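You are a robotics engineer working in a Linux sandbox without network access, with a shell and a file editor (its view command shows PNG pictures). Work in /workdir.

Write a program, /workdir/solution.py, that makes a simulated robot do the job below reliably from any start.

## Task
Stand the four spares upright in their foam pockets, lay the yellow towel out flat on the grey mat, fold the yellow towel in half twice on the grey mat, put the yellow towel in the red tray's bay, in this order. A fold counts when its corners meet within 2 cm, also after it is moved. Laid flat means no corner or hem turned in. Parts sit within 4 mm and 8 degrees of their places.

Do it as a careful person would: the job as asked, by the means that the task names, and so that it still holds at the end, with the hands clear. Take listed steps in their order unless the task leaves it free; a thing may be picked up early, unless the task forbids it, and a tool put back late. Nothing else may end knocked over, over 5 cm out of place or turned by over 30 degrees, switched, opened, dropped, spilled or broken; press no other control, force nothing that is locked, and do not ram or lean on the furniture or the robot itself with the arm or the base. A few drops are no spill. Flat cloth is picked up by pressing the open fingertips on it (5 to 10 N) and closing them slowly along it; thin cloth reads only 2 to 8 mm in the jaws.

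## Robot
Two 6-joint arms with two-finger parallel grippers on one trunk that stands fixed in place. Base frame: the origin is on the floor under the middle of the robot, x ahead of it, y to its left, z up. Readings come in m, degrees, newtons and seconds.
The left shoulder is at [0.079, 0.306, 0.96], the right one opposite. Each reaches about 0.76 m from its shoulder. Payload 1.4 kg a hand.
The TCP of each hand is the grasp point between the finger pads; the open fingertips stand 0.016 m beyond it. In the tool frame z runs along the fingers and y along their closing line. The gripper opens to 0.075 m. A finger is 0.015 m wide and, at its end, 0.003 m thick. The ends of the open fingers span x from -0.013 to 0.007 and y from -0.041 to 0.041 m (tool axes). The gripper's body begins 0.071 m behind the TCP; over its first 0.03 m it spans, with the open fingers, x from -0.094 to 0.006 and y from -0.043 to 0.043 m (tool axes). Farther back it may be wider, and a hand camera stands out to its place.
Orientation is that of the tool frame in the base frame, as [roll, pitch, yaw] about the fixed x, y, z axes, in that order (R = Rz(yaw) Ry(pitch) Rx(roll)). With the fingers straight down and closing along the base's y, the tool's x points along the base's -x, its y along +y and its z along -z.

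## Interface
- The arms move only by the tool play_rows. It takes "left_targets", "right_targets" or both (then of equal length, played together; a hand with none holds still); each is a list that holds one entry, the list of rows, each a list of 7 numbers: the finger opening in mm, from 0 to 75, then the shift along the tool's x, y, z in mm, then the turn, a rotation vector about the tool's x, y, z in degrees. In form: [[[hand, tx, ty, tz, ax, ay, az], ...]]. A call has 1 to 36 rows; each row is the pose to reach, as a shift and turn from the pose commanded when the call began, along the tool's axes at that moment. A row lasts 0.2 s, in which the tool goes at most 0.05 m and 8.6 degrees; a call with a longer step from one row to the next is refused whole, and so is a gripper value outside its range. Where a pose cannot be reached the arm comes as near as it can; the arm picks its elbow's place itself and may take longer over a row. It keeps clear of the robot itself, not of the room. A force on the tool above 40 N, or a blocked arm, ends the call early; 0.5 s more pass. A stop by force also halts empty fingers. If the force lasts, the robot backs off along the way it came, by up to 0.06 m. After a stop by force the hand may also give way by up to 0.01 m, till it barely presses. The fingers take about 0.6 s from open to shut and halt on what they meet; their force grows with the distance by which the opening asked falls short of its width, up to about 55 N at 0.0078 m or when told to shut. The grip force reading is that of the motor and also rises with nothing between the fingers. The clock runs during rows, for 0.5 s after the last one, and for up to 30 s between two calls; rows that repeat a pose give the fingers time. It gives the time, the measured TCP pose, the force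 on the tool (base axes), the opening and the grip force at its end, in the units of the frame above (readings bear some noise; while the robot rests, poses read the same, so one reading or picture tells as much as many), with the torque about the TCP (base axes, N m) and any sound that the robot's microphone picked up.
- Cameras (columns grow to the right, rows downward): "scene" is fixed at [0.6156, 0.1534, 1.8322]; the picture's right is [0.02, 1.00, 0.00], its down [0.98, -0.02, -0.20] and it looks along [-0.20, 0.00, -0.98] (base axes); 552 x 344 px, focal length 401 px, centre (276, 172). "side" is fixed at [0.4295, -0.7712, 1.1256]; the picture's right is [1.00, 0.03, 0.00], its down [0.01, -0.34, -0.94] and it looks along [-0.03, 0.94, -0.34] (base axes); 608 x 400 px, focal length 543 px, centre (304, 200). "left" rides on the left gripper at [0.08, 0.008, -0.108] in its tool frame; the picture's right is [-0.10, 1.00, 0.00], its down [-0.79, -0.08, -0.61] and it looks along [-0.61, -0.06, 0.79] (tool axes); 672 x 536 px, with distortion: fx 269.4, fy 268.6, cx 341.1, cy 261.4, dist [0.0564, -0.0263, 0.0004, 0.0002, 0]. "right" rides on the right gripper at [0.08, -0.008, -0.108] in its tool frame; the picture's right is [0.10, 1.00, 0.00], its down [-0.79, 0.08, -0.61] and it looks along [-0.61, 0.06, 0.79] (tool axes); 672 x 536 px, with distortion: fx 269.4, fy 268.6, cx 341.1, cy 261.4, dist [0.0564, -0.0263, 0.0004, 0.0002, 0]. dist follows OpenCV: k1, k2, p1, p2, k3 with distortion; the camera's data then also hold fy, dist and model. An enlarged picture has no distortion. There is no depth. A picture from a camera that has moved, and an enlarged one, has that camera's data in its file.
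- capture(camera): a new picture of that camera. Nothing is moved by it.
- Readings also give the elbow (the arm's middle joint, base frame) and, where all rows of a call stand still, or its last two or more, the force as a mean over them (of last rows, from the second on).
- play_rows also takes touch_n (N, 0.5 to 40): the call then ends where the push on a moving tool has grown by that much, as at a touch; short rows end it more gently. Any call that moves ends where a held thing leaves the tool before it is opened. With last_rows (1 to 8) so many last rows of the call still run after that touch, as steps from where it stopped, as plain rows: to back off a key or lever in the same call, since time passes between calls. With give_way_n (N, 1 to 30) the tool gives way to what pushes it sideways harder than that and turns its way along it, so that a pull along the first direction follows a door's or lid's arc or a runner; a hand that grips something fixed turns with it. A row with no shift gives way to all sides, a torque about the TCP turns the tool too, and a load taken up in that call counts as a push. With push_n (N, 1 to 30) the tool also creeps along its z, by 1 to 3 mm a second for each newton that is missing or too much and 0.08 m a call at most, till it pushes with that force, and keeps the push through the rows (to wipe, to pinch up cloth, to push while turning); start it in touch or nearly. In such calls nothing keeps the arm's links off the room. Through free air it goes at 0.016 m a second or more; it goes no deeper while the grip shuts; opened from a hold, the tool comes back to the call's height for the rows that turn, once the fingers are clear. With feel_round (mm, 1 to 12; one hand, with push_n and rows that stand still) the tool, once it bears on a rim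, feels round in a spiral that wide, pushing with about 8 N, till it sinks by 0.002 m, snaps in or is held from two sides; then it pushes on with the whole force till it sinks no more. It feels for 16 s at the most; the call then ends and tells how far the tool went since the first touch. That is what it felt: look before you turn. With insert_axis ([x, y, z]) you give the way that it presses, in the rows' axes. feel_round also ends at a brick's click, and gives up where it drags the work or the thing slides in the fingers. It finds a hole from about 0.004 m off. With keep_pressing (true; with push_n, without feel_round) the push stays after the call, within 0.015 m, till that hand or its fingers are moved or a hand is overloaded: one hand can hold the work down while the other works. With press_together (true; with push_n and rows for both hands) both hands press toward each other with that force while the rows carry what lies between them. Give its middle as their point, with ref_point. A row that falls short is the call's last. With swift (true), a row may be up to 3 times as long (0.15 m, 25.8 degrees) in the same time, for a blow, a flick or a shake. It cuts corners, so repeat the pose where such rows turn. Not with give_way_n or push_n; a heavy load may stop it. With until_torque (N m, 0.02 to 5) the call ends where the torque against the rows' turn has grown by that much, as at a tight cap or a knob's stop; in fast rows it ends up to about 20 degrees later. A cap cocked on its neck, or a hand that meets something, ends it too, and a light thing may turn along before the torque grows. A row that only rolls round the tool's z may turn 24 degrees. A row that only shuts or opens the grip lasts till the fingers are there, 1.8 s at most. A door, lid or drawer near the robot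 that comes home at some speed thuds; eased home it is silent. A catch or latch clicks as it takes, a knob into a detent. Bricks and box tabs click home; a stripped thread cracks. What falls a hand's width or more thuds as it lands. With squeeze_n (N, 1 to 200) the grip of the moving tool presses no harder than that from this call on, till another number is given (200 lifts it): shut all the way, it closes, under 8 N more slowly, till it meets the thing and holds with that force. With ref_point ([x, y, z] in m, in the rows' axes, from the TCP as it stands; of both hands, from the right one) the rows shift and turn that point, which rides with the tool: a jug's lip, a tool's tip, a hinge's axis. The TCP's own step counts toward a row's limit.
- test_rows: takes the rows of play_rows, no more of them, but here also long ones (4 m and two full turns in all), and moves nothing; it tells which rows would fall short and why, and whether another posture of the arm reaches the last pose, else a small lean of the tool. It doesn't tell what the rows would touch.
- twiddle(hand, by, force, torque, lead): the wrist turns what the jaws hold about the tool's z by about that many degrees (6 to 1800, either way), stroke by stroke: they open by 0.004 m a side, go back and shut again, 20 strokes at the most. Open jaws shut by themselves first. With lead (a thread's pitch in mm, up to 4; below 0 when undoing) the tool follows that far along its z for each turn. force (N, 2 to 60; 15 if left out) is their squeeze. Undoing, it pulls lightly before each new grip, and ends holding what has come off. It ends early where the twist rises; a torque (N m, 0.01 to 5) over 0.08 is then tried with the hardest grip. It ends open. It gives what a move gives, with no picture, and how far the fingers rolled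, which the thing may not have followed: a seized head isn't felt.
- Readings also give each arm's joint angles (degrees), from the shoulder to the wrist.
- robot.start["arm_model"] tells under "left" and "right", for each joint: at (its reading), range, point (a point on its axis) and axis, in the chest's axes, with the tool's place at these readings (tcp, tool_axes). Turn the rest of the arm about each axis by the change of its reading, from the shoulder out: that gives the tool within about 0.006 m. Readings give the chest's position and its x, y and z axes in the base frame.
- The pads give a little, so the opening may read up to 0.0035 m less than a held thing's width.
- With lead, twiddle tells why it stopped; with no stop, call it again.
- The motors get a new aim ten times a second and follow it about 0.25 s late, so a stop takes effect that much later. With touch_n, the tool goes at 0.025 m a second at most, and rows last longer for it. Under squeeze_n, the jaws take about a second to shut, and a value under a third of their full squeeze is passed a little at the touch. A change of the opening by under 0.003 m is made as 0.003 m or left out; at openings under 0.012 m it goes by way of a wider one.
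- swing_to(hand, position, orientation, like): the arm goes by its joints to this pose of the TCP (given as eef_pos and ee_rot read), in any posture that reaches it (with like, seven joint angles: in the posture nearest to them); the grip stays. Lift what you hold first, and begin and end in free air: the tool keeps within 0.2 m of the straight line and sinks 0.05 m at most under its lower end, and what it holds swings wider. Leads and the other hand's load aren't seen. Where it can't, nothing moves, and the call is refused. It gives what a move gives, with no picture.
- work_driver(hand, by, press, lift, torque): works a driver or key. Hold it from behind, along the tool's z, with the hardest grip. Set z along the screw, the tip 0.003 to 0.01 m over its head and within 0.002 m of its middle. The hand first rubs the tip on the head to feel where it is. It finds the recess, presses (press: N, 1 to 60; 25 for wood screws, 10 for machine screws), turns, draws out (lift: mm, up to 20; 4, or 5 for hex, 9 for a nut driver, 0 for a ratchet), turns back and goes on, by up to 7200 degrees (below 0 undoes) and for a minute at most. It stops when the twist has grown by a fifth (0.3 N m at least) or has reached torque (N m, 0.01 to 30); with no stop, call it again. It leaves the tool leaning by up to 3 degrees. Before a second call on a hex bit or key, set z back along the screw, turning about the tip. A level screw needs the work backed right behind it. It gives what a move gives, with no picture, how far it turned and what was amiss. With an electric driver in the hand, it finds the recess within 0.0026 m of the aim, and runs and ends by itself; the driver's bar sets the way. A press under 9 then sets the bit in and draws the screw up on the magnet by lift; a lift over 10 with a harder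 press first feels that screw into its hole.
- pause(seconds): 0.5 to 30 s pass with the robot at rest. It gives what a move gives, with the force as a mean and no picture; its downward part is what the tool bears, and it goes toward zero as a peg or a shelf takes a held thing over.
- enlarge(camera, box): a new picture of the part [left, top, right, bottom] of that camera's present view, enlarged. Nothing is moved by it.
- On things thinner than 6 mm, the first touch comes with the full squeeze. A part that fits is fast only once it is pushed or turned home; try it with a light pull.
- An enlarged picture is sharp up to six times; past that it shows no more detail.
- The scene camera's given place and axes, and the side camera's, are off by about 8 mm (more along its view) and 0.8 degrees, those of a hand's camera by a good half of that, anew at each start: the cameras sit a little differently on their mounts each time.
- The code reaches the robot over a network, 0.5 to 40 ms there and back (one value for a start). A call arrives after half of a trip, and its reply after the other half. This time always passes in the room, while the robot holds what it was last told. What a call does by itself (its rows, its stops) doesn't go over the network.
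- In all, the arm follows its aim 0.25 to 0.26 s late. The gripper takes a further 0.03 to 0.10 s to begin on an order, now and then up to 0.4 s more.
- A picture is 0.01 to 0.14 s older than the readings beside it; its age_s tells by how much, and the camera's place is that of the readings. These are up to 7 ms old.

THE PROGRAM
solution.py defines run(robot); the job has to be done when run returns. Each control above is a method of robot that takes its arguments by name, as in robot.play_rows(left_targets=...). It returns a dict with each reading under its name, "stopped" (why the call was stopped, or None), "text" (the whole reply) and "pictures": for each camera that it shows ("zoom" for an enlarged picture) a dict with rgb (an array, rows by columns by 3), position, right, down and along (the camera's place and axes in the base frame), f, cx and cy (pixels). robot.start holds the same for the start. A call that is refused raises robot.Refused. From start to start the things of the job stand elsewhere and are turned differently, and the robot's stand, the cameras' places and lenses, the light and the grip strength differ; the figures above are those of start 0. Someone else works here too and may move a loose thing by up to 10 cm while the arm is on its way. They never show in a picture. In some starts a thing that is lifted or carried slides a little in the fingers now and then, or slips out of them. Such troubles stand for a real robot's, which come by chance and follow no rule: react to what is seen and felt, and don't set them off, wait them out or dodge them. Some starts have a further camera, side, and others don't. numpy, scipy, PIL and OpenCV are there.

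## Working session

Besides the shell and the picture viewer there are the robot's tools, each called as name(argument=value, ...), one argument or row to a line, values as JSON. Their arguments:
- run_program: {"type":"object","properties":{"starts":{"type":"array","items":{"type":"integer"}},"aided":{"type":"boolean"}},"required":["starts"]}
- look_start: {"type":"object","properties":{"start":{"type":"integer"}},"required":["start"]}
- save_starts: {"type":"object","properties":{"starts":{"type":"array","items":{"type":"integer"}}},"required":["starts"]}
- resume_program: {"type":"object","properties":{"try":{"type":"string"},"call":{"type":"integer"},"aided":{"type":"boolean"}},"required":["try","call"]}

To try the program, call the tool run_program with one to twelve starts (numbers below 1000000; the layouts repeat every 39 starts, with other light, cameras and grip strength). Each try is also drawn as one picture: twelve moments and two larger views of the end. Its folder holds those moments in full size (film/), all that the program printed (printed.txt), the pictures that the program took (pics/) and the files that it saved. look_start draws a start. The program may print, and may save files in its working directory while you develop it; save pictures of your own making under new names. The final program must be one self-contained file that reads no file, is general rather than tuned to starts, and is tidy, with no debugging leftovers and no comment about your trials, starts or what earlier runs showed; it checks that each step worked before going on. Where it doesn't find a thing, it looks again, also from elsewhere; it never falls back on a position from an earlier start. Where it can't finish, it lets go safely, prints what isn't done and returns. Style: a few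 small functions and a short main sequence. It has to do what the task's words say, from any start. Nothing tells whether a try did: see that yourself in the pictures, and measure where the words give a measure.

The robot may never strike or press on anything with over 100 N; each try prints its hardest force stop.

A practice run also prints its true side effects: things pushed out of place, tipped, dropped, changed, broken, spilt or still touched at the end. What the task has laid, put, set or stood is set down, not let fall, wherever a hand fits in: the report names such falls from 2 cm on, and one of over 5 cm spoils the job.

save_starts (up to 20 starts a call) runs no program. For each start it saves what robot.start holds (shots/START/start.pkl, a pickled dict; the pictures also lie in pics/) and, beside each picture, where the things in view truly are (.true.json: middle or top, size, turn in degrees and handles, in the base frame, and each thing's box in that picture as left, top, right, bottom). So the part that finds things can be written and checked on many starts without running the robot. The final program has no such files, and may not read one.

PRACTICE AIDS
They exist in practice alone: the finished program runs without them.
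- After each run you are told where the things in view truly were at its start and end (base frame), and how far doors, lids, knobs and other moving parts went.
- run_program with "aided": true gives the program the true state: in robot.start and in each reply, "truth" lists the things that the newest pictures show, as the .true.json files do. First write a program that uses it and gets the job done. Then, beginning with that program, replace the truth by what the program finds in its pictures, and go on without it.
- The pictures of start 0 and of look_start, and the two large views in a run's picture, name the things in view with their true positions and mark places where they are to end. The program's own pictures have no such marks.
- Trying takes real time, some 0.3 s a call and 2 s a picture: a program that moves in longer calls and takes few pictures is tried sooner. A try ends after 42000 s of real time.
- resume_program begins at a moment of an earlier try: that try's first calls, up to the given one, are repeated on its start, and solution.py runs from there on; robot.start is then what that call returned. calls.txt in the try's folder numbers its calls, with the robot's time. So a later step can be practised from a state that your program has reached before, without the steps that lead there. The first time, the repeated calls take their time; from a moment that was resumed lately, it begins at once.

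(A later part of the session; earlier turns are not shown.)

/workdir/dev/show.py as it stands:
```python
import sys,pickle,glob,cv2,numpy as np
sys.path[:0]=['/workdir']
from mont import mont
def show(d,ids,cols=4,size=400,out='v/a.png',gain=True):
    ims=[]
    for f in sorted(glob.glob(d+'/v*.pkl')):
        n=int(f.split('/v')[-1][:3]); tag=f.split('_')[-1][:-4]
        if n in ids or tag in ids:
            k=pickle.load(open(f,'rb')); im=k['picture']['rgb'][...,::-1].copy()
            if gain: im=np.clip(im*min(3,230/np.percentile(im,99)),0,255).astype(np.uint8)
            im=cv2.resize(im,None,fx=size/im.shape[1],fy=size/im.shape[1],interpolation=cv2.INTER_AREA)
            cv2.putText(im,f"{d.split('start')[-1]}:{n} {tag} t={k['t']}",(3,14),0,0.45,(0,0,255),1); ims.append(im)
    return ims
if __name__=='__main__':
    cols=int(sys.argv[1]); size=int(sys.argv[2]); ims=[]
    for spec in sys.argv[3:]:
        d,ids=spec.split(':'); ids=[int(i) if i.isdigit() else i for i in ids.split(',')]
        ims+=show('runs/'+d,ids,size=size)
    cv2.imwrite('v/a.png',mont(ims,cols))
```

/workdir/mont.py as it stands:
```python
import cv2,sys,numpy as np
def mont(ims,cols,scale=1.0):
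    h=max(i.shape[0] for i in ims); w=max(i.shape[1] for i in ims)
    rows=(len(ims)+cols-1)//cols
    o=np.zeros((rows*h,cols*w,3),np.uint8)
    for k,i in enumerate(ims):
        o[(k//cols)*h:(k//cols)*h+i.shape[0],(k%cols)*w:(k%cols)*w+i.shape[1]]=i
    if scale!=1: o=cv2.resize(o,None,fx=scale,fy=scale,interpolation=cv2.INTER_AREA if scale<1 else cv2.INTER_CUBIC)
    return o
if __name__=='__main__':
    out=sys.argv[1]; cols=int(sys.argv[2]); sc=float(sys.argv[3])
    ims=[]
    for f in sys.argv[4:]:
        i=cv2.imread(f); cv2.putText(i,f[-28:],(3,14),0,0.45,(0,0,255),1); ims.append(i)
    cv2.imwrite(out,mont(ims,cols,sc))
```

View /workdir/v/a.png

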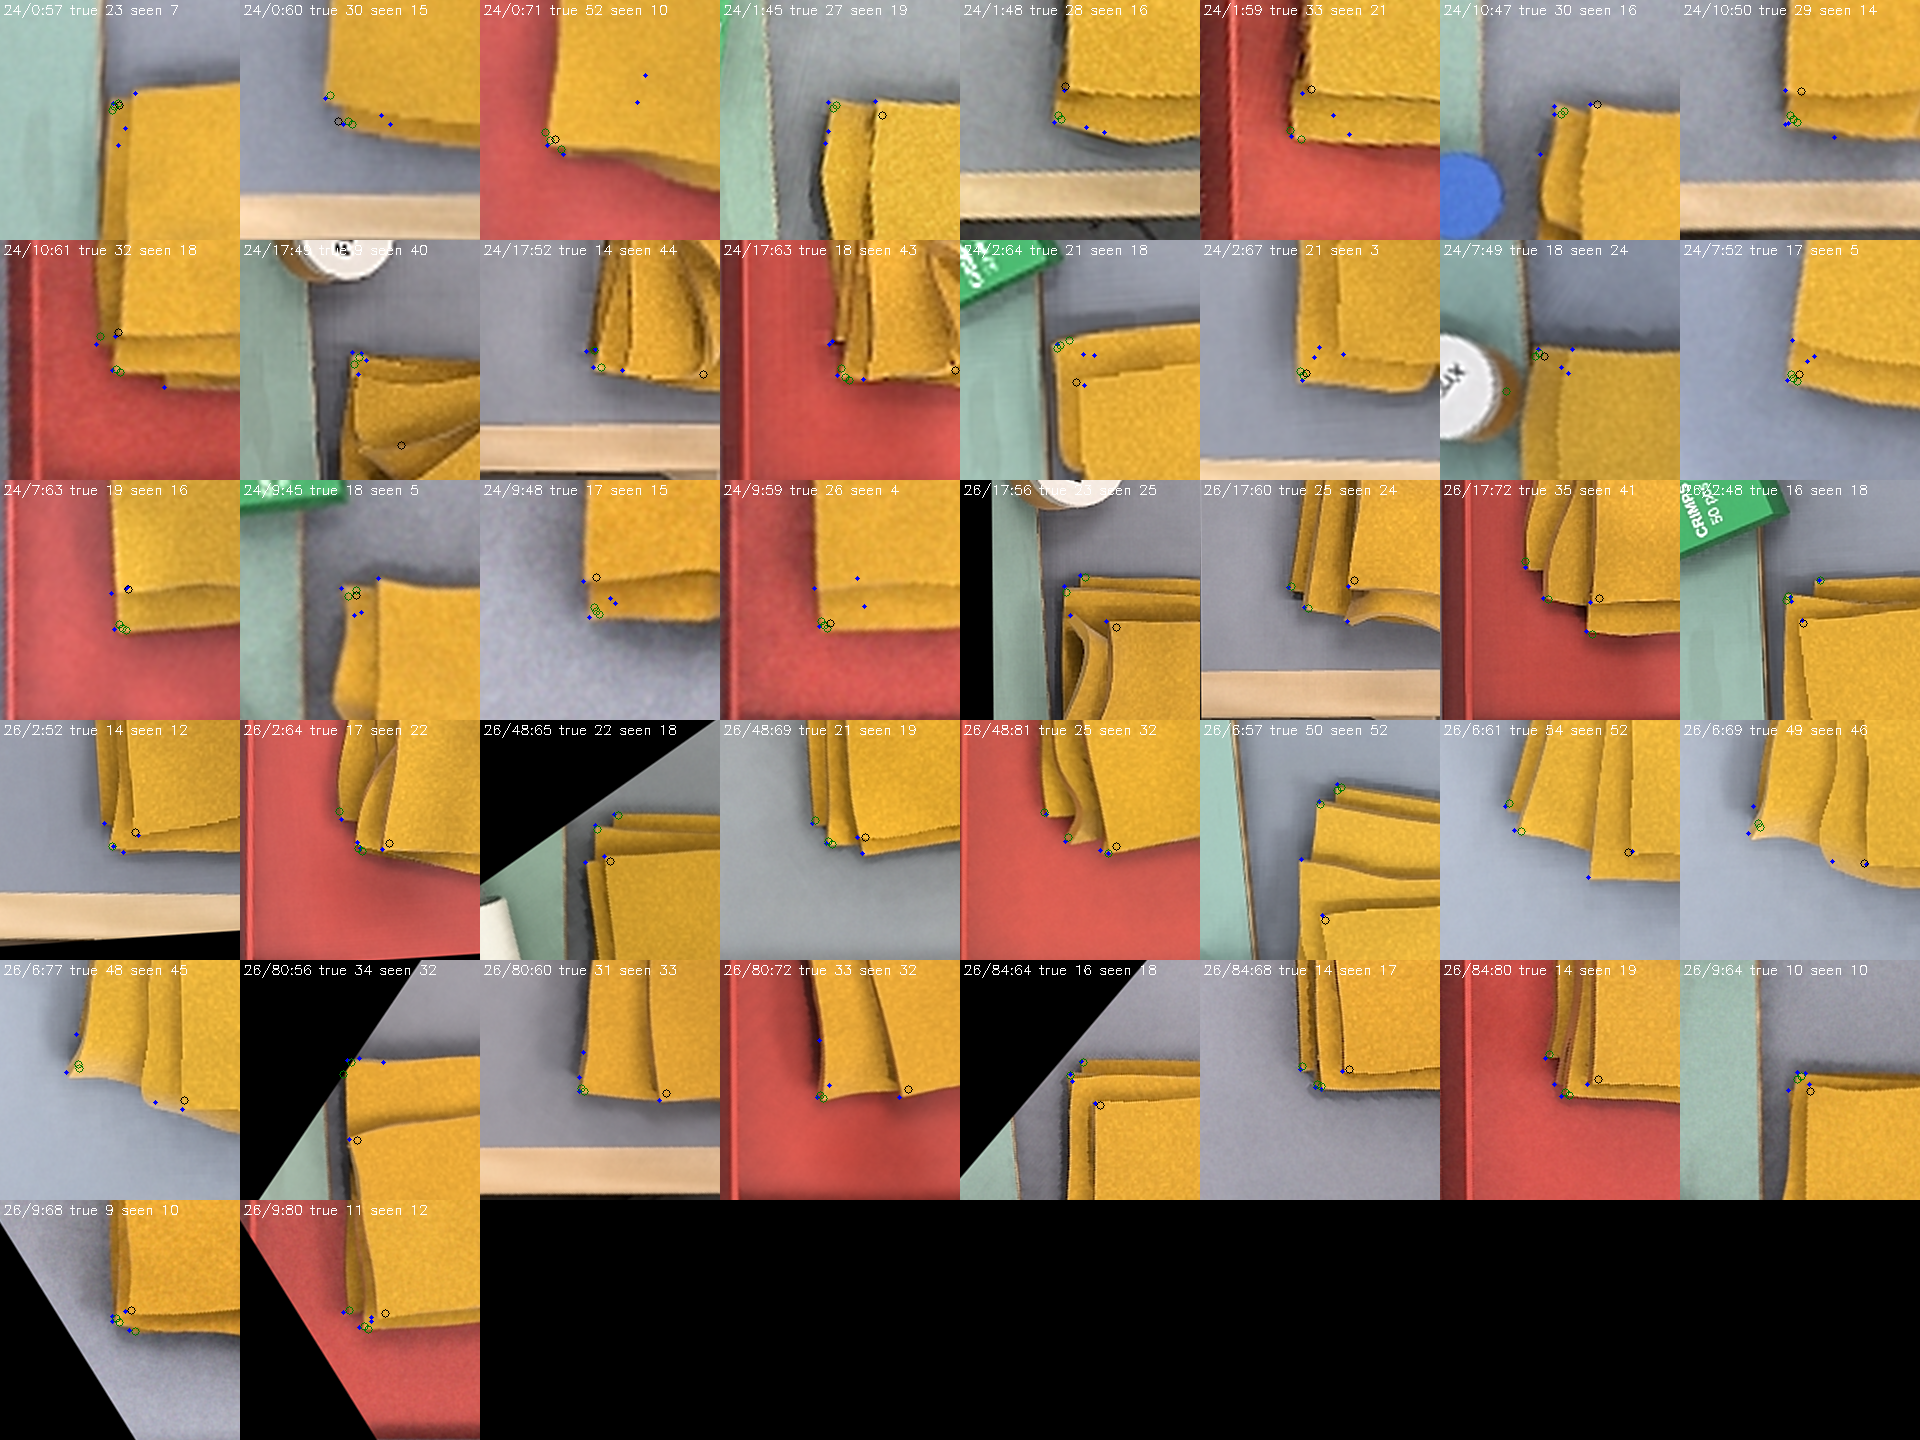

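```bash
cd /workdir; cat src/g_spare_moves.py
```

```text
# ---------------------------------------------------------------- moving the spares

# The toe's way into a pocket: how far it is ahead of its place and above the foam, and the spare's lean.
WAY_IN = ((-0.004, 0.007, 0.17), (-0.004, -0.0055, 0.17), (0.007, -0.0055, 0.17), (0.007, -0.0065, 0.12),
          (0.007, -0.0075, 0.07), (0.005, -0.0085, 0.025), (0.003, -0.0105, 0), (0, -0.018, 0))


def places_to_look(rig, spare, last, wide):
    """Where a spare may be: where it last was, then where scene views of the board and beyond suggest."""
    others, bench = [s.pose[0] for s in rig.spares if s.pose], rig.bench
    if last:
        yield last[0]
    for centre in (bench.board.centre, None, bench.mat.centre, bench.tray.centre):
        view = wide if centre is None else rig.overview(centre, 0.23)
        yield from spare.sightings(view, rig.terrain, others)[:3]


def locate(rig, spare, last, wide):
    """The pose of a spare as close scene views show it, or None."""
    board, best, tried = rig.bench.board, (0, None), []
    others = [other.pose[0] for other in rig.spares if other.pose]
    for near in places_to_look(rig, spare, last, wide):
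        if all(norm(near - place) > 0.01 for place in tried):
            tried.append(near)
            top = unit(Z + unit(at_height(near - board.point(np.clip(board.local(near)[0], -0.1, 0.1), 0), 0)))
            score, pose = spare.seek(rig.overview(near, 0.07), rig.terrain, near, top)
            if pose and score > best[0] and all(norm(pose[0] - other) > 0.022 for other in others):
                best = score, pose
            if best[0] > GOOD_FIT:
                break
    return best[1]


def locate_from_hands(rig, spare):
    """The pose of a spare as the hands' cameras see it from a few places above the bench, or None."""
    for hand, ahead, aside in (("left", 0.3, 0.1), ("left", 0.3, -0.15), ("right", 0.3, 0.15), ("right", 0.3, -0.1)):
        rig.park([OTHER[hand]])
        rig.travel({hand: (at_height(rig.arm[hand].base + [ahead, aside, 0], 1.0), hand_down(Y))})
        view = rig.look(hand)
        places = spare.sightings(view, rig.terrain, [s.pose[0] for s in rig.spares if s.pose])
        pose = max((spare.seek(view, rig.terrain, near, Z) for near in places), key=first, default=(0, None))[1]
        if pose:
            return pose
    return None


def survey(rig):
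    """Maps the bench and finds the spares; returns those that are not in their pockets."""
    rig.park()
    bench, wide = rig.bench, rig.overview(rig.bench.mat.centre, 0.5)
    bench.follow(wide)
    close, last = rig.overview(bench.foam.centre, 0.13), {spare: spare.pose for spare in rig.spares}
    for spare in rig.spares:
        spare.seated = spare.seated and spare.shows_at(close, spare.seat(bench.foam.pose))
        spare.pose = spare.seat(bench.foam.pose) if spare.seated else None
    (centre, R), share = fit_foam(close, bench, rig.spares, spread(0.003, 0.003, 1e-4, 1e-4, 1e-4, 0.01))
    note("survey foam", ((centre - bench.foam.centre) * 1000).round(1), round(share, 2))  #dbg
    bench.tray = Rect(at_height(centre - FOAM_SHIFT * R[:, 0], TRAY_RIM), bearing(R[:, 0]), TRAY_SIZE)
    rig.terrain = Terrain(bench, rig.spares)
    rig.terrain.heap_up(wide, YELLOW, 0.075)
    rig.terrain.heap_up(wide, NAVY, 0.14)
    for spare in rig.spares:
        spare.pose = spare.pose or locate(rig, spare, last[spare], wide)
    for spare in rig.spares:
        spare.pose = spare.pose or locate_from_hands(rig, spare)
    tell(rig, "survey")  #dbg
    return [spare for spare in rig.spares if not spare.seated]


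def close_look(rig, hand, centre, radius=0.055):
    return rig.enlarge(hand, rig.look(hand), centre, radius)


def way_up(pose, height):
    """The pose of a hand that is drawn back by this much, upward between the planes of its fingers."""
    closing = pose[1][:, 1]
    return pose[0] + height * unit(Z - closing[2] * closing), pose[1]


def approach(rig, spare):
    """Brings a hand above the spare and looks at it until the plan holds; returns the move."""
    move = plan_move(rig, spare)
    for _ in range(4):
        hand, aimed = move.hand, compose(spare.pose, move.grasp)
        rig.park([OTHER[hand]])
        rig.arm[hand].opening = move.opening
        rig.travel({hand: way_up(aimed, 0.05)})
        if not spare.find_again(close_look(rig, hand, spare.pose[0]), rig.terrain):
            break
        tell(rig, "approach", spare)  #dbg
        move = plan_move(rig, spare, near=hand)
        goal = compose(spare.pose, move.grasp)
        if move.hand == hand and norm(goal[0] - aimed[0]) < 0.015 and norm(goal[1] - aimed[1]) < 0.6:
            return move
    raise Trouble(f"the {spare.name} is not where it was seen")


def holds_spare(arm):
    return arm.opening == 0 and arm.width > 0.02


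def look_at_hold(move, radius=0.055):
    """Measures how the spare sits in the fingers, where it may have slid or swung; returns the view."""
    arm, spare = move.arm, move.spare
    if not holds_spare(arm):
        raise Trouble(f"the {spare.name} is not in the fingers")
    view = close_look(move.rig, move.hand, compose(arm.pose, inverse(move.grasp))[0], radius)
    expected, pad = compose(arm.pose, inverse(move.grasp)), placed(arm.pose, -0.008 * Z)
    best = FAIR_FIT, expected
    for swing, slide in itertools.product((0, 0.3, -0.3, 0.7, -0.7), (0, 0.007, -0.007, 0.015)):
        guess = shifted(expected, np.r_[-slide * Z, swing * arm.pose[1][:, 1]], pad)
        best = max(best, spare.fit(view, move.rig.terrain, guess, [0.06] * 3), key=first)
        if best[0] > 1.5:
            break
    spare.pose = best[1]
    move.grasp, move.width = compose(inverse(spare.pose), arm.pose), arm.width
    note("   hold", round(best[0], 2), (arm.pose[1].T @ (spare.pose[0] - expected[0]) * 1000).round(1), np.degrees(arm.pose[1].T @ angle_of(spare.pose[1] @ expected[1].T)).round(1), arm.width); tell(move.rig, "hold", spare)  #dbg
    return view


def pick_up(move):
    rig, hand, goal = move.rig, move.hand, compose(move.spare.pose, move.grasp)
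    rig.move({hand: [way_up(goal, 0.025), goal]}, step=0.015, opening=move.opening)
    rig.settle({hand: goal}, 0.006, 1)
    if (move.arm.pose[0] - goal[0])[2] > 0.009:
        raise Trouble(f"the fingers did not get round the {move.spare.name}")
    rig.grip([hand], 0.0, squeeze_n=move.spare.squeeze)
    move.grasp = compose(inverse(move.spare.pose), move.arm.pose)
    move.grasp[0][:] -= move.grasp[1][:, 1] * (move.grasp[1][:, 1] @ move.grasp[0])
    rig.lift([hand], 0.022, step=0.012)
    look_at_hold(move)
    if placed(inverse(move.grasp), move.spare.hull[:-1])[:, 2].min() > -0.006:
        raise Trouble(f"the {move.spare.name} has slid to the fingertips")


def release(move, play):
    move.rig.grip([move.hand], min(0.075, move.arm.width + play))
    move.rig.lift([move.hand], 0.05, step=0.02)


def set_down(move):
    """Sets the spare down on a clear place, and looks how it has come to rest."""
    rig, hand, spare = move.rig, move.hand, move.spare
    if not move.has_target():
        raise Trouble(f"there is no place for the {spare.name} as it is held")
    rig.move({hand: move.route()}, step=0.033)
    look_at_hold(move)
    goal = compose(move.target, move.grasp)
    rig.move({hand: [raised(goal, 0.008), raised(goal, -0.002)]}, step=0.008)
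    if (move.arm.pose[0] - goal[0])[2] > 0.002:
        rig.move({hand: raised(goal, -0.004)})
    spare.pose = compose(move.arm.pose, inverse(move.grasp))
    release(move, 0.014)
    spare.find_again(close_look(rig, hand, spare.pose[0]), rig.terrain)
    tell(rig, "released", spare)  #dbg


def way_in(move, foam, toe):
    """Poses of the hand that lean the spare over a point of its foot's edge, the toe, dip that into the pocket,
    slide it against the pocket's wall, stand the spare up about it and push it home."""
    spare, poses = move.spare, []
    centre, R = compose(spare.seat(foam), (0 * Z, move.rig.bench.foam.axes.T @ move.target[1]))
    pivot, axis = centre + R @ (toe - spare.size[2] / 2 * Z), R @ np.cross(Z, unit(toe / spare.size ** 2))
    for ahead, up, lean in WAY_IN:
        shift = (FOAM_TOP - POCKET_FLOOR + up) * Z + ahead * R @ (2 * toe / spare.size)
        poses.append(compose(shifted((centre, R), np.r_[shift, lean * axis], pivot), move.grasp))
    return poses


def toes(move):
    """The points of the foot's edge with which the hand can lead the spare in, the farthest from the arm first."""
    found, inward = [], unit(at_height(move.arm.base - move.target[0], 0))
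    for toe in section(move.spare.size)[4::8] if not move.spare.round else section(move.spare.size)[::4]:
        dipped = way_in(move, move.rig.bench.foam.pose, toe)[1]
        if move.room(dipped, move.width, 0.002) > -0.002 and move.arm.reaches(dipped, 0.035):
            found.append((inward @ move.target[1] @ unit(toe), toe))
    return [toe for _, toe in sorted(found, key=first)]


def see_foam(move):
    """The foam's pose, from a view that also shows how the spare is held."""
    view = look_at_hold(move, 0.075)
    foam, share = fit_foam(view, move.rig.bench, move.rig.spares, spread(0.003, 0.003, 0.001, 0.003, 0.003, 0.008))
    note("   line", round(share, 2), "foam", ((foam[0] - move.rig.bench.foam.centre) * 1000).round(1))  #dbg
    if share < 0.15:
        raise Trouble("the foam is not where it was seen")
    return foam


def insert(move):
    """Leads the spare into its pocket and lets go once it is felt and seen to stand there; tells whether it does."""
    rig, hand, spare = move.rig, move.hand, move.spare
    for attempt in range(4):
        choices = toes(move)[:3] if move.has_target() else []
        if not choices:
            break
        toe = choices[attempt % len(choices)]
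        rig.move({hand: move.route() + way_in(move, rig.bench.foam.pose, toe)[:1]}, step=0.033)
        way = way_in(move, see_foam(move), toe)
        before = move.grasp  #dbg
        rig.move({hand: way}, step=0.003)
        foam = see_foam(move)
        trial_report(move, foam, toe, way, before, len(choices))  #dbg
        if (move.arm.pose[0] - way[-1][0])[2] < 0.0095 and spare.is_sunk(foam):
            release(move, 0.009)
            spare.seated = True
            return True
        rig.lift([hand], 0.028, step=0.01)
    return False


def seat_spare(rig, spare):
    """Moves the spare, from one hand to the other and upright as needed, until it stands in its pocket."""
    for _ in range(6):
        if not spare.pose:
            break
        move = approach(rig, spare)
        try:
            pick_up(move)
            if move.aim == "pocket":
                if insert(move):
                    return
                move.aim = "stand"
            set_down(move)
        except Trouble:
            abandon(move)
            raise
    raise Trouble(f"the {spare.name} did not get to its pocket")


def abandon(move):
    """Sets a spare that is still held down on what lies under it, and takes the hand away."""
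    if holds_spare(move.arm):
        points = placed(compose(move.arm.pose, inverse(move.grasp)), move.spare.hull)
        move.rig.lift([move.hand], -move.ground.gaps(points).min(), step=0.008)
    release(move, max(0.01, move.width - move.arm.width))


def stand_spares(rig):
    """Stands every spare in its pocket; tells whether they all are."""
    failures = dict.fromkeys(rig.spares, 0)

    def order(spare):
        in_the_way = spare.pose and spare.pose[0][1] < rig.bench.mat.centre[1] + 0.1
        return spare.pose is None, failures[spare] // 2, not in_the_way

    for _ in range(16):
        loose = survey(rig)
        if not loose or min(failures[spare] for spare in loose) > 4:
            return not loose
        if rig.t > LIMIT: return False  #dbg
        for spare in sorted(loose, key=order):
            try:
                seat_spare(rig, spare)
            except Trouble as trouble:
                print("Trying again:", trouble)
                note("TROUBLE", rig.t, trouble)  #dbg
                failures[spare] += 1
                break
            if rig.t > LIMIT: break  #dbg
    return not survey(rig)
```

```bash
cd /workdir; cat src/e_spare_sight.py src/f_spare_plans.py
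```

```text
# ---------------------------------------------------------------- finding the spares

POCKET_PLAY = 0.00186
FAIR_FIT, GOOD_FIT = 0.85, 1.3  # of at most 2
HONEY, PRINTED = YELLOW | AMBER, UNSEEN << 1
POSTURES = ((0, 0), (0.26, 1), (0.4, 1), (np.pi / 2, 0), (np.pi / 2, 1), (np.pi, 0))  # lean, and whether it may vary


def section(size):
    """32 points anticlockwise round a circle or, if the size's sides differ, a rectangle."""
    ring = np.array([heading(k * np.pi / 16) for k in range(32)])
    return ring / (1 if size[0] == size[1] else np.abs(ring).max(1, keepdims=True)) * [size[0], size[1], 0] / 2


def edge_rows(starts, ends, inner, outer):
    return np.c_[(starts + ends) / 2, ends - starts, inner, outer]


def moved_edges(edges, pose):
    return np.c_[placed(pose, edges[:, :3]), edges[:, 3:6] @ pose[1].T, edges[:, 6:]]


def fit_pose(view, edges, pose, prior, reaches):
    """The pose near this one at which edge samples, given in its frame, fit the view; and the share that agrees.

    The reaches tell how far, in metres, each round of the fit looks for the edges."""
    def model(x):
        return view.pose, moved_edges(edges, shifted(pose, x, pose[0]))

    sight = (pose[0] - view.pose[0]) @ pose[1]
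    change, _, agreeing = fit_edges(view, model, prior, np.int32(np.multiply(reaches, view.focal[0] / norm(sight)) + 2))
    lengths = np.linalg.norm(np.cross(edges[:, 3:6], sight), axis=1)
    return shifted(pose, change, pose[0]), lengths[agreeing].sum() / lengths.sum()


def fit_foam(view, bench, spares, prior):
    """The foam's pose as its pockets and the tray round it show it, and the share of their edges that is seen."""
    for spare in spares:
        if spare.pose:
            hidden = cv2.convexHull(np.int32(view.project(placed(spare.pose, 1.04 * spare.hull))))
            cv2.fillConvexPoly(view.classes, hidden, UNSEEN)
    pose = bench.foam.pose
    edges = np.vstack([edge_rows(s.rim, np.roll(s.rim, -1, 0), [DULL] * 32, [DULL] * 32) for s in spares]
                      + [moved_edges(tray_edges(bench.tray, view.pose[0], 0.004), inverse(pose))])
    edges = edges[view.classes_at(view.project(placed(pose, edges[:, :3]))) != UNSEEN]
    if len(edges) < 20:
        raise Trouble("the foam is not in view")
    return fit_pose(view, edges, pose, prior, (0.006, 0.004, 0.002, 0.001, 0.0005))


class Spare:
    """A spare: its shape as a mesh of coloured faces, the place of its pocket, and where it was last seen.

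    Its surfaces run from the middle of its foot to that of its top, each to a share of its width and height."""

    def __init__(self, name, size, pocket, marks, surfaces, squeeze, crest=0.0, reversible=False):
        self.name, self.size, self.pocket, self.marks = name, np.array(size), pocket, marks
        self.squeeze, self.reversible, self.round = squeeze, reversible, size[0] == size[1]
        self.pose, self.seated = None, False
        profile, colours = [np.zeros(2)], []
        for width, height, colour in surfaces:
            count = int(norm((profile[-1] - (width, height)) * [size[1] / 2, size[2]]) / 0.005) + 1
            profile += list(np.linspace(profile[-1], (width, height), count + 1)[1:])
            colours += [[colour] * 32] * count
        mesh = np.array([section(size) * width + (height - 0.5) * size[2] * Z for width, height in profile])
        self.quads = np.array([mesh[:-1], np.roll(mesh[:-1], -1, 1), np.roll(mesh[1:], -1, 1), mesh[1:]])
        self.middles = self.quads.mean(0)
        self.normals = np.cross(self.quads[2] - self.quads[0], self.quads[3] - self.quads[1]) / 2
        self.sure = np.array(colours)
        self.maybe = np.select([self.sure & PRINTED > 0, self.sure == HONEY, self.sure == DARK],
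                               [ANY, HONEY | WOOD, DARK | GREY], self.sure)
        self.sure &= ANY
        self.vivid = self.sure[0, 0] & ~DULL
        self.hull = np.vstack([section(size)[::2] + up * Z for up in np.linspace(-0.5, 0.5, 4) * size[2]])
        self.hull = np.vstack([self.hull, (size[2] / 2 + crest) * Z])
        self.rim = section(self.size + POCKET_PLAY) + pocket * Y

    def seat(self, foam):
        """The spare's pose in its pocket, from the pose of the foam's top."""
        return compose(foam, (np.array([0, self.pocket, POCKET_FLOOR - FOAM_TOP + self.size[2] / 2]), np.eye(3)))

    def is_sunk(self, foam):
        off = placed(inverse(self.seat(foam)), self.pose[0])
        return norm(off[:2]) < 0.008 and off[2] < 0.006

    def shows_at(self, view, pose):
        """Whether the view has the spare's colour where its upper half would be in this pose."""
        points = placed(pose, self.middles[self.middles[..., 2] > 0])
        return np.mean(view.classes_at(view.project(points)) == self.marks[0]) > 0.2

    def match(self, view, centres, turns, ground=None):
        """For each pose, the area of the faces that show in their colours less that of those that don't."""
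        middles, normals = (v.reshape(-1, 3)[::3] for v in (self.middles, self.normals))
        sure, maybe = self.sure.ravel()[::3], self.maybe.ravel()[::3]
        sight = (view.pose[0] - centres)[:, None] @ turns - middles
        points = centres[:, None] + middles @ turns.transpose(0, 2, 1)
        area = ((sight * normals).sum(2) / np.linalg.norm(sight, axis=2)).clip(0)
        if ground:
            area[ground.hides(points)] = 0
        classes = view.classes_at(view.project(points))
        return (area * (1 * (classes & sure > 0) - (classes & (maybe | UNSEEN) == 0))).sum(1), area @ (sure > 0)

    def likeness(self, view, ground, pose):
        gain, area = self.match(view, pose[0][None], pose[1][None], ground)
        return gain[0] / max(area[0], 1e-6)

    def search(self, view, seed, ground, lean, free):
        """The pose with this lean, resting on the ground near the seed, that best matches the view's colours."""
        random = np.random.default_rng(0)
        spins, azimuths = random.integers(0, 4, 240) * np.pi / 2, random.uniform(0, 2 * np.pi, 240)
        turns = Rotation.from_euler("zxz", np.c_[spins, np.full(240, lean), azimuths]).as_matrix()
        centres = seed + random.normal(0, 0.008, (240, 3))
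        for scatter in (1.2, 0.8, 0.5, 0.3, 0.2, 0):
            centres[:, 2] -= ground.gaps(centres[:, None] + 0.9 * self.hull @ turns.transpose(0, 2, 1)).min(1) - 0.002
            best = np.tile(np.argsort(-self.match(view, centres, turns)[0])[:10], 12)
            nudges = random.normal(0, scatter, (120, 6)) * (np.arange(120) >= 10)[:, None]
            centres = centres[best] + 0.003 * nudges[:, :3]
            turns = Rotation.from_rotvec([0.1 * free, 0.1 * free, 0.2] * nudges[:, 3:]).as_matrix() @ turns[best]
        return centres[0], turns[0]

    def edges(self, eye):
        """Samples of the outline, the borders between colours and the top's rim, for an eye in the spare's frame."""
        facing, rows = ((eye - self.middles) * self.normals).sum(2) > 0, []
        top = self.normals[..., 2] > 0.9 * np.linalg.norm(self.normals, axis=2)
        for k, shift in enumerate(((1, 0), (0, -1), (-1, 0), (0, 1))):
            starts, ends = self.quads[k], self.quads[(k + 1) % 4]
            open_to, sure, maybe, rim = (np.roll(v, shift, (0, 1)) for v in (facing, self.sure, self.maybe, top))
            border = (sure > 0) & (sure & self.sure == 0) | rim & ~top & (k == 2)
            outer = np.where(open_to, maybe, ANY & ~self.sure & ~self.vivid)
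            shown = facing & (self.sure > 0) & (starts != ends).any(2) & (~open_to | border) & (outer > 0)
            rows.append(edge_rows(starts[shown], ends[shown], self.maybe[shown], outer[shown]))
        return np.vstack(rows)

    def fit(self, view, ground, pose, wobble):
        """A score for the pose near this one at which the spare's edges fit a close view, and that pose."""
        for reaches in ((0.005, 0.004), (0.003, 0.002), (0.001, 0.0006, 0.0006)):
            edges = self.edges(placed(inverse(pose), view.pose[0]))
            edges = edges[~ground.hides(placed(pose, edges[:, :3]))]
            if len(edges) < 8:
                return 0.0, pose
            pose, support = fit_pose(view, edges, pose, spread(0.003, 0.003, 0.002, wobble), reaches)
        return support + self.likeness(view, ground, pose), pose

    def seek(self, view, ground, near, top):
        """The best fit of the spare near a point, where its top is expected in that direction."""
        fits = [(FAIR_FIT, None)]
        for lean, free in POSTURES:
            centre, found = self.search(view, near, ground, lean, free)
            for R in [found] + [found * [1, -1, -1]] * (lean == np.pi / 2):
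                if R[:, 2] @ top > 0 or not self.reversible:
                    score, pose = self.fit(view, ground, (centre, R), [0.015 + 0.1 * free] * 2 + [0.1])
                    change = norm(pose[1][:, 2] - top)
                    fits.append((score - 0.05 * free - 0.02 * change - min(0.1, 0.3 * change), pose))
        note("   find", self.name, near, [(round(np.degrees(tilt(f[1][1][:, 2]))), round(float(f[0]), 2)) for f in fits[1:]])  #dbg
        return max(fits, key=first)

    def find_again(self, view, ground):
        self.pose = self.seek(view, ground, self.pose[0], self.pose[1][:, 2])[1]
        return self.pose is not None

    def sightings(self, view, ground, others):
        """Places on the table, away from the others, where a wide view may show the spare; the likeliest first."""
        grid, found = level_grid(ground.table.centre + 0.03 * Z, ground.table.size - 0.04, 0.003), []
        masks = [(view.classes_at(view.project(grid)) & mark > 0).astype(np.float32) for mark in self.marks]
        peaks = np.max([cv2.GaussianBlur(m, (0, 0), 3.5) - 2 * cv2.GaussianBlur(m, (0, 0), 12) for m in masks], 0)
        for _ in range(8):
            for point in others:
                peaks[np.linalg.norm((grid - point)[..., :2], axis=2) < 0.028] = -1
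            others = [grid.reshape(-1, 3)[peaks.argmax()]]
            poses = [self.search(view, others[0], ground, lean, 0) for lean in (0, np.pi / 2)]
            found.append(max(((self.likeness(view, ground, pose), pose[0]) for pose in poses), key=first))
        return [centre for likeness, centre in sorted(found, key=first, reverse=True)
                if likeness > 0.3 and ground.table.outside(centre) < -0.015]


def make_spares():
    box = [(1, 0, GREEN), (1, 1, GREEN), (0.9, 1, GREEN), (0, 1, GREEN | PRINTED)]
    jar = [(1, 0, HONEY), (1, 0.705, HONEY), (1.005, 1, WHITE), (0.8, 1, WHITE), (0, 1, WHITE | PRINTED)]
    reel = [(1, 0, BLUE), (1, 0.06, BLUE), (1, 0.8, PRINTED), (1, 0.94, ANY & ~BLUE), (1, 1, BLUE), (0, 1, BLUE)]
    capacitor = [(1.02, 0, WHITE), (1.02, 0.98, WHITE), (0.91, 1.01, WHITE), (0, 1.01, DARK)]
    return [Spare("crimp box", (0.052, 0.028, 0.032), -0.028, [GREEN], box, 20),
            Spare("flux jar", (0.042, 0.042, 0.0333), 0.030, [WHITE, WHITE | AMBER], jar, 30),
            Spare("solder reel", (0.036, 0.036, 0.034), 0.084, [BLUE, BLUE | NAVY], reel, 30, reversible=True),
            Spare("capacitor", (0.030, 0.030, 0.050), -0.082, [WHITE, WHITE | DARK], capacitor, 30, crest=0.006)]


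# ---------------------------------------------------------------- planning a spare's move

YAWS = np.array([turn(Z * k * np.pi / 12) for k in range(24)])


def awkwardness(arm, points, turns):
    """How hard poses are for an arm, by their reach, their lean and the roll of the wrist."""
    out = (points - arm.base) * [1, 1, 0]
    reach = np.linalg.norm(out, axis=-1, keepdims=True)
    lean = np.clip(3.7 * (reach - 0.45), 0, 0.8)
    slant = np.linalg.norm(turns[..., 2] - np.sin(lean) * out / reach + np.cos(lean) * Z, axis=-1)
    roll = 1 + (turns[..., 0] * out / reach).sum(-1)
    return slant + 0.15 * roll ** 2 + 4 * (np.abs(reach[..., 0] - 0.36) - 0.1).clip(0)


def grasps(spare):
    """Poses of the fingertips in the spare's frame that come from above, with their prices and widths."""
    up = spare.pose[1][2]
    for closing in YAWS @ heading(bearing(np.cross(up, Z))) if spare.round else (X, Y, -X, -Y):
        for pitch in np.arange(-16, 16) * np.pi / 16:
            R = hand_down(closing, pitch)
            if abs(closing @ up) < 0.35 and R[:, 2] @ up < -0.55:
                depths = [(0, spare.size[2] - 0.027 if abs(pitch) < 0.3 else 0.011)]
                for price, depth in depths + [(0.5, 0.004)] * int(up[2] > 0.5):
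                    middle = np.clip(-3 * R[2, 2], -1, 1) * (spare.size[2] / 2 - depth) * Z
                    yield price, (middle + R @ [0.002, 0, 0.008], R), norm(spare.size * closing)


def spots(rig, spare, ground, hand, handy):
    """Clear level places on the mat and in the bay, with their prices; handy ones are in the right hand's reach."""
    grid = level_grid(rig.bench.mat.centre - 0.1 * Y, (0.39, 0.72), 0.015).reshape(-1, 3)
    tops = ground.at(grid[:, None] + np.vstack([section((size, size)) for size in (0.03, 0.06, 0.09)]))
    grid[:, 2] = tops.min(1)
    reach, passing = (np.linalg.norm((grid - rig.arm[h].base)[:, :2], axis=1) for h in (hand, "right"))
    prices = (np.linalg.norm(grid - spare.pose[0], axis=1) + 4 * (np.abs(reach - 0.36) - 0.06).clip(0)
              + 4 * (0.28 - grid[:, 0]).clip(0) + 5 * (ground.table.outside(grid) + 0.08).clip(0)
              + (passing > 0.47) * (99 if handy else 0.5) + 99 * (passing < 0.22)
              + 99 * (np.ptp(tops, axis=1) > 0.001) + 99 * (grid[:, 2] > BAY_FLOOR + 0.001)
              + (grid[:, 2] > TABLE + 0.001) * (0.3 if spare.pose[1][2, 2] > 0.8 else 0.8))
    for _ in range(8):
        best = prices.argmin()
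        if prices[best] < 99:
            yield grid[best], prices[best]
        prices[np.linalg.norm(grid - grid[best], axis=1) < 0.04] = 99


class Move:
    """A way for a hand to take a spare, and to put it in its "pocket", "stand" it or "lay" it somewhere else."""

    def __init__(self, rig, spare, hand, aim):
        self.rig, self.spare, self.hand, self.aim, self.arm = rig, spare, hand, aim, rig.arm[hand]
        self.ground = rig.terrain.including([other for other in rig.spares if other is not spare])
        self.grasp = self.target = self.width = self.opening = None

    def room(self, pose, opening, margin):
        return self.ground.gaps(placed(pose, hand_points(round(opening, 3))), margin).min()

    def holds(self, steady):
        """The best ways to take the spare; with steady, near to how the hand is turned now."""
        ways = []
        for price, grasp, width in grasps(self.spare):
            pose = compose(self.spare.pose, grasp)
            price += awkwardness(self.arm, *pose) + abs(pose[1][2, 1]) + steady * norm(pose[1] - self.arm.pose[1]) / 2
            if price < 3 and (self.aim != "pocket" or grasp[1][2, 2] < -0.97):
                for play, margin, extra in ((0.02, 0.008, 0), (0.014, 0.004, 0.25), (0.008, 0.002, 0.6)):
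                    if self.room(pose, width + play, margin) > 0.001:
                        ways.append((price + extra, grasp, width, width + play))
                        break
        ways.sort(key=first)
        return [way for way in ways[:80] if self.arm.reaches(compose(self.spare.pose, way[1]))]

    def targets(self, grasp, places):
        """Poses in which the spare, held like this, could be set down, with their prices."""
        rest = np.eye(3)
        if self.aim == "lay":
            rest = aligned(-at_height(grasp[1][:, 2], 0), Z)
        turns = self.rig.bench.foam.axes @ YAWS[::12 if self.aim == "pocket" and not self.spare.round else 1] @ rest
        for place, price in places:
            centre = place - (self.spare.hull @ rest[2]).min() * Z
            prices = price + awkwardness(self.arm, centre + turns @ grasp[0], turns @ grasp[1])
            prices += 2 * turns[:, :, 2] @ unit(at_height(centre - self.arm.base, 0))
            yield from ((p, (centre, R)) for p, R in zip(prices, turns))

    def choose(self, holds, least_room=0.001):
        """Settles on the easiest of these holds together with a target; tells whether there is one."""
        places = [(at_height(self.rig.bench.foam.point(0, self.spare.pocket), POCKET_FLOOR), 0)]
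        if self.aim != "pocket" and holds:
            places = list(spots(self.rig, self.spare, self.ground, self.hand, self.spare.pose[1][2, 2] > 0.8))
        ways = [(hold[0] + price, target, hold) for hold in holds for price, target in self.targets(hold[1], places)]
        tries = 0
        for _, target, (_, grasp, width, opening) in sorted(ways, key=first)[:4000]:
            pose = compose(target, grasp)
            if tries < 120 and self.room(pose, width + 0.008, 0.002 if self.aim == "pocket" else 0.01) > least_room:
                tries += 1
                if self.arm.reaches(pose):
                    self.grasp, self.target, self.width, self.opening = grasp, target, width, opening
                    note("plan", self.spare.name, self.hand, self.aim, f"price {_:.2f} tries {tries} pick tilt {np.degrees(tilt(-compose(self.spare.pose, grasp)[1][:, 2])):.0f} place tilt {np.degrees(tilt(-pose[1][:, 2])):.0f} open {opening - width:.3f}", target[0])  #dbg
                    return True
        return False

    def has_target(self):
        """Settles on a target that suits the way in which the spare is held; tells whether there is one."""
        return any(self.choose([(0, self.grasp, self.width, self.opening)], room) for room in (0.001, -0.004))

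    def route(self):
        """Poses that carry the spare low, round what stands high and clear of the table's edge, to above its target."""
        chain, start, end = self.arm.true, self.arm.pose[0], compose(self.target, self.grasp)
        end = raised(end, 0.028 if self.aim == "pocket" else 0.015)
        shares = np.linspace(0, 1, int(norm(end[0] - start) / 0.03) + 3)[1:]
        turns = [chain.pose(self.arm.q + share * (chain.solve(end) - self.arm.q))[0][1] for share in shares]
        body = np.vstack([hand_points(round(self.width, 3)), placed(inverse(self.grasp), self.spare.hull)])
        routes = []
        for bend in np.linspace(-0.6, 0.6, 13):
            line = at_height(end[0] - start, 0)
            points = start + np.outer(shares, line) + np.outer(np.sin(np.pi * shares), np.cross(line, Z) * bend)
            gaps = self.ground.gaps(points[:, None] + body @ np.transpose(turns, (0, 2, 1)), 0.015).min(1)
            points[:, 2] += ndimage.maximum_filter1d(0.013 - gaps, 3)
            points[-1, 2] = max(points[-1, 2], end[0][2])
            risk = 2 * (np.abs(np.linalg.norm((points - self.arm.base)[:, :2], axis=1) - 0.38) - 0.14).clip(0)
            risk += 12 * (self.ground.table.outside(points) + 0.1).clip(0) ** 2
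            routes.append(((points[:, 2] + risk).mean() + 0.02 * abs(bend), list(zip(points, turns))))
        route = min(routes, key=first)[1]
        return [(at_height(start, max(start[2], route[0][0][2])), self.arm.pose[1])] + route


def plan_move(rig, spare, near=None):
    """The move that takes the spare furthest on its way to its pocket, if there is one; near is a hand above it."""
    hands = sorted(HANDS, key=lambda hand: norm(rig.arm[hand].base - spare.pose[0]))
    aims = ("stand",) if spare.pose[1][2, 2] > 0.8 else ("stand", "lay")
    for aim, hand in [("pocket", "right")] + [(aim, hand) for aim in aims for hand in hands]:
        move = Move(rig, spare, hand, aim)
        if move.choose(move.holds(steady=hand == near)):
            return move
    raise Trouble(f"the {spare.name} cannot be taken where it lies")
```

```bash
cd /workdir; for f in runs/024*/log.txt runs/026*/log.txt; do awk -v f=$(echo $f | cut -d/ -f2) '/^STEP/{s=$2} /^pinch/{p=$0} /held/{if(s=="stow"||s=="fold_across"){n=split(p,a," "); print s,f,$2,$3,"pitch",a[n-2]}}' $f; done | sort; awk '/^STEP stow/{f=1} f{print}' runs/026_start6/log.txt | grep -v "^   t=\|look\|view" | cut -c1-220 | head -30
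```

```text
fold_across 024_start0 [(0.0057, 6.8)] pitch 8
fold_across 024_start1 [(0.0053, 5.6)] pitch 16
fold_across 024_start10 [(0.0052, 6.7)] pitch 16
fold_across 024_start12 [(0.0034, 58.0)] pitch 32
fold_across 024_start12 stopped in pitch 32
fold_across 024_start17 [(0.0034, 56.9)] pitch 32
fold_across 024_start2 [(0.004, 55.8)] pitch 0
fold_across 024_start6 [(0.0027, 54.5)] pitch 0
fold_across 024_start6 [(0.0051, 7.2)] pitch 0
fold_across 024_start7 [(0.0048, 9.2)] pitch 8
fold_across 024_start9 [(0.0038, 52.0)] pitch 8
fold_across 026_start17 [(0.0036, 56.9)] pitch 24
fold_across 026_start2 [(0.005, 12.6)] pitch 0
fold_across 026_start45 [(0.0035, 5.9)] pitch 0
fold_across 026_start45 [(0.0064, 14.9)] pitch 0
fold_across 026_start48 [(0.006, 7.2)] pitch 0
fold_across 026_start6 [(0.0036, 53.7)] pitch 16
fold_across 026_start80 [(0.0046, 55.9)] pitch 0
fold_across 026_start84 [(0.0051, 12.0)] pitch 0
fold_across 026_start9 [(0.0051, 12.8)] pitch 0
stow 024_start0 [(0.0114, 50.9)] pitch 8
stow 024_start1 [(0.0129, 48.8)] pitch 0
stow 024_start10 [(0.0081, 50.3)] pitch 0
stow 024_start17 [(0.009, 57.2)] pitch 0
stow 024_start7 [(0.0133, 47.3)] pitch 16
stow 024_start9 [(0.0128, 47.0)] pitch 0
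stow 026_start17 [(0.008, 52.2)] pitch 0
stow 026_start2 [(0.0079, 52.3)] pitch 8
stow 026_start48 [(0.0085, 45.6)] pitch 0
stow 026_start6 [(0.0069, 13.1)] pitch 8
stow 026_start6 [(0.0072, 14.9)] pitch 8
stow 026_start6 [(0.0084, 32.8)] pitch 8
stow 026_start80 [(0.0083, 32.1)] pitch 16
stow 026_start84 [(0.0082, 31.2)] pitch 0
stow 026_start9 [(0.0086, 49.8)] pitch 0
STEP stow 319.2
pinch right [-149, -27, 0] [ 0.9669 -0.2551  0.    ] 0.14 True 0.04 pitch 8 lean 15
   hem -3.0 0.56
   grip 331.9 [(0.0072, 16.1)] None
GLANCE closed 331.9 [[-131, -8, 3], [-118, -5, 14], [-125, -43, 22], [-136, -45, 38]] {'right': ([-118, -36, 11], 0.0072)}
   held [(0.0069, 13.1)]
GLANCE placed 335.0 [[-130, -2, 9], [-118, -1, 24], [-126, -39, 31], [-135, -44, 49]] {'right': ([-118, -35, 21], 0.0069)}
GLANCE opened 337.3 [[-128, 2, 3], [-136, 4, 11], [-148, -30, 12], [-140, -48, 36]] {}
TROUBLE 339.1 the pinch missed the towel or one of its layers
TOWEL 67 343.7 box [193. 156.] at [-71. -92.] yaw -15.5 area 0.262 TRUE [[-128, 2, 3], [-136, 4, 12], [-149, -31, 9], [-140, -45, 34]] open 0.28 d01,12,23,30,02,13=[8, 37, 17, 49, 39, 49]
folded? [12.  -0.6] 0.885
folded? [12.  -0.6] 0.885
SPREAD stow 69 [8, 17, 37, 39, 49, 49] {'inset2': 0.018, 'swing2': 0.05, 'aside2': -0.004}
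STEP stow 343.7
pinch right [-145, -27, 0] [ 0.9634 -0.2681  0.    ] 0.14 True 0.04 pitch 8 lean 15
   hem 3.0 0.44
   grip 357.4 [(0.0078, 17.9)] None
GLANCE closed 357.4 [[-108, -9, 5], [-108, -11, 22], [-113, -38, 17], [-133, -49, 51]] {'right': ([-108, -37, 13], 0.0078)}
   held [(0.0072, 14.9)]
GLANCE placed 360.8 [[-113, -6, 17], [-107, -7, 30], [-113, -35, 23], [-130, -50, 57]] {'right': ([-108, -35, 21], 0.0072)}
GLANCE opened 363.1 [[-121, 0, 3], [-135, 4, 8], [-147, -31, 10], [-136, -44, 39]] {}
TROUBLE 365.0 the pinch missed the towel or one of its layers
TOWEL 75 369.6 box [191. 155.] at [-70. -93.] yaw -15.4 area 0.257 TRUE [[-121, 0, 3], [-135, 4, 8], [-149, -33, 5], [-140, -44, 34]] open 0.27 d01,12,23,30,02,13=[15, 40, 14, 48, 43, 48]
folded? [10.6 -2.9] 0.885
folded? [10.6 -2.9] 0.885
SPREAD stow 77 [14, 15, 40, 43, 48, 48] {'inset2': 0.018, 'swing2': 0.05, 'aside2': -0.004}
STEP stow 369.6
pinch right [-143, -28, 0] [ 0.9641 -0.2655  0.    ] 0.14 True 0.04 pitch 8 lean 15
   hem 1.5 0.47
   grip 382.1 [(0.0087, 34.8)] None
```

```bash
cd /workdir; sed -n '/^STEP spread/,/^TROUBLE 105/p' runs/026_start41/log.txt | grep -v "^   t=\|look" | cut -c1-200 | head -40; python dev/show.py 4 480 026_start41:19,20,21,22,23,24,25,26
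```

```text
STEP spread_towel 20.7
pinch left [-34, -161, 0] [-0.6592  0.7519  0.    ] 0.0 False 0.03 pitch 0 lean 4
   view 19 left
   hem -2.0 0.54
   grip 46.9 [(0.0054, 12.1)] None
   held [(0.0027, 56.2)]
   view 20 zoom
TOWEL 20 58.7 box [175.  75.] at [-23.  60.] yaw 15.1 area 0.085 TRUE [[-89, -105, 6], [15, -101, 4], [78, 145, 165], [38, 126, 3]] open 0.43 d01,12,23,30,02,13=[104, 254, 44, 263, 300, 229]
trail 0.46 0.211 2.3
   view 21 zoom
TOWEL 21 67.5 box [186. 111.] at [ -60. -105.] yaw 9.1 area 0.137 TRUE [[-120, -115, 3], [-157, -82, 27], [80, 145, 74], [-29, 79, 3]] open 0.43 d01,12,23,30,02,13=[50, 328, 127, 215, 328, 206]
trail 0.37 0.338 1.3
pinch right [-157, -92, 0] [ 0.9868 -0.1622  0.    ] 0.28 False 0.03 pitch 16 lean 4
   view 22 right
   hem -25.0 0.0
TROUBLE the towel is not where it was seen
   view 23 zoom
TOWEL 23 77.4 box [188. 114.] at [ -59. -103.] yaw 8.6 area 0.141 TRUE [[-120, -115, 3], [-156, -80, 25], [81, 146, 74], [-28, 81, 3]] open 0.43 d01,12,23,30,02,13=[51, 327, 127, 217, 329, 206]
pinch right [-156, -88, 0] [ 0.9809 -0.1944  0.    ] 0.28 False 0.03 pitch 16 lean 4
   view 24 right
   hem -25.0 0.0
TROUBLE the towel is not where it was seen
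TROUBLE no second corner
   view 25 zoom
TOWEL 25 96.5 box [173. 115.] at [-23.  81.] yaw 13.0 area 0.123 TRUE [[-73, -106, 5], [-23, -94, 8], [78, 145, 163], [32, 137, 3]] open 0.4 d01,12,23,30,02,13=[51, 259, 47, 264, 293, 237]
trail 0.46 0.208 2.4
   view 26 zoom
TOWEL 26 105.4 box [155.  87.] at [-5. 96.] yaw 10.1 area 0.101 TRUE [[-109, -114, 3], [-86, -137, 40], [82, 146, 74], [-24, 67, 3]] open 0.39 d01,12,23,30,02,13=[32, 329, 132, 201, 323, 213]
trail 0.37 0.182 2.4
TROUBLE no second corner
TROUBLE 105.4 no long side of the towel was found
STEP spread_towel 121.7
pinch left [-76, 171, 0] [ 0.0292 -0.9996  0.    ] 0.0 False 0.03 pitch 0 lean 4
   view 29 left
   hem 1.0 0.48
   grip 151.6 [(0.0075, 12.5)] None
   held [(0.0063, 5.8)]
   view 30 zoom
TOWEL 30 162.5 box [143.  56.] at [  13. -111.] yaw -3.1 area 0.043 TRUE [[-60, -83, 9], [-15, 47, 3], [52, 162, 137], [27, 140, 3]] open 0.32 d01,12,23,30,02,13=[138, 133, 34, 239, 270, 102]
trail 0.46 0.273 1.8
```

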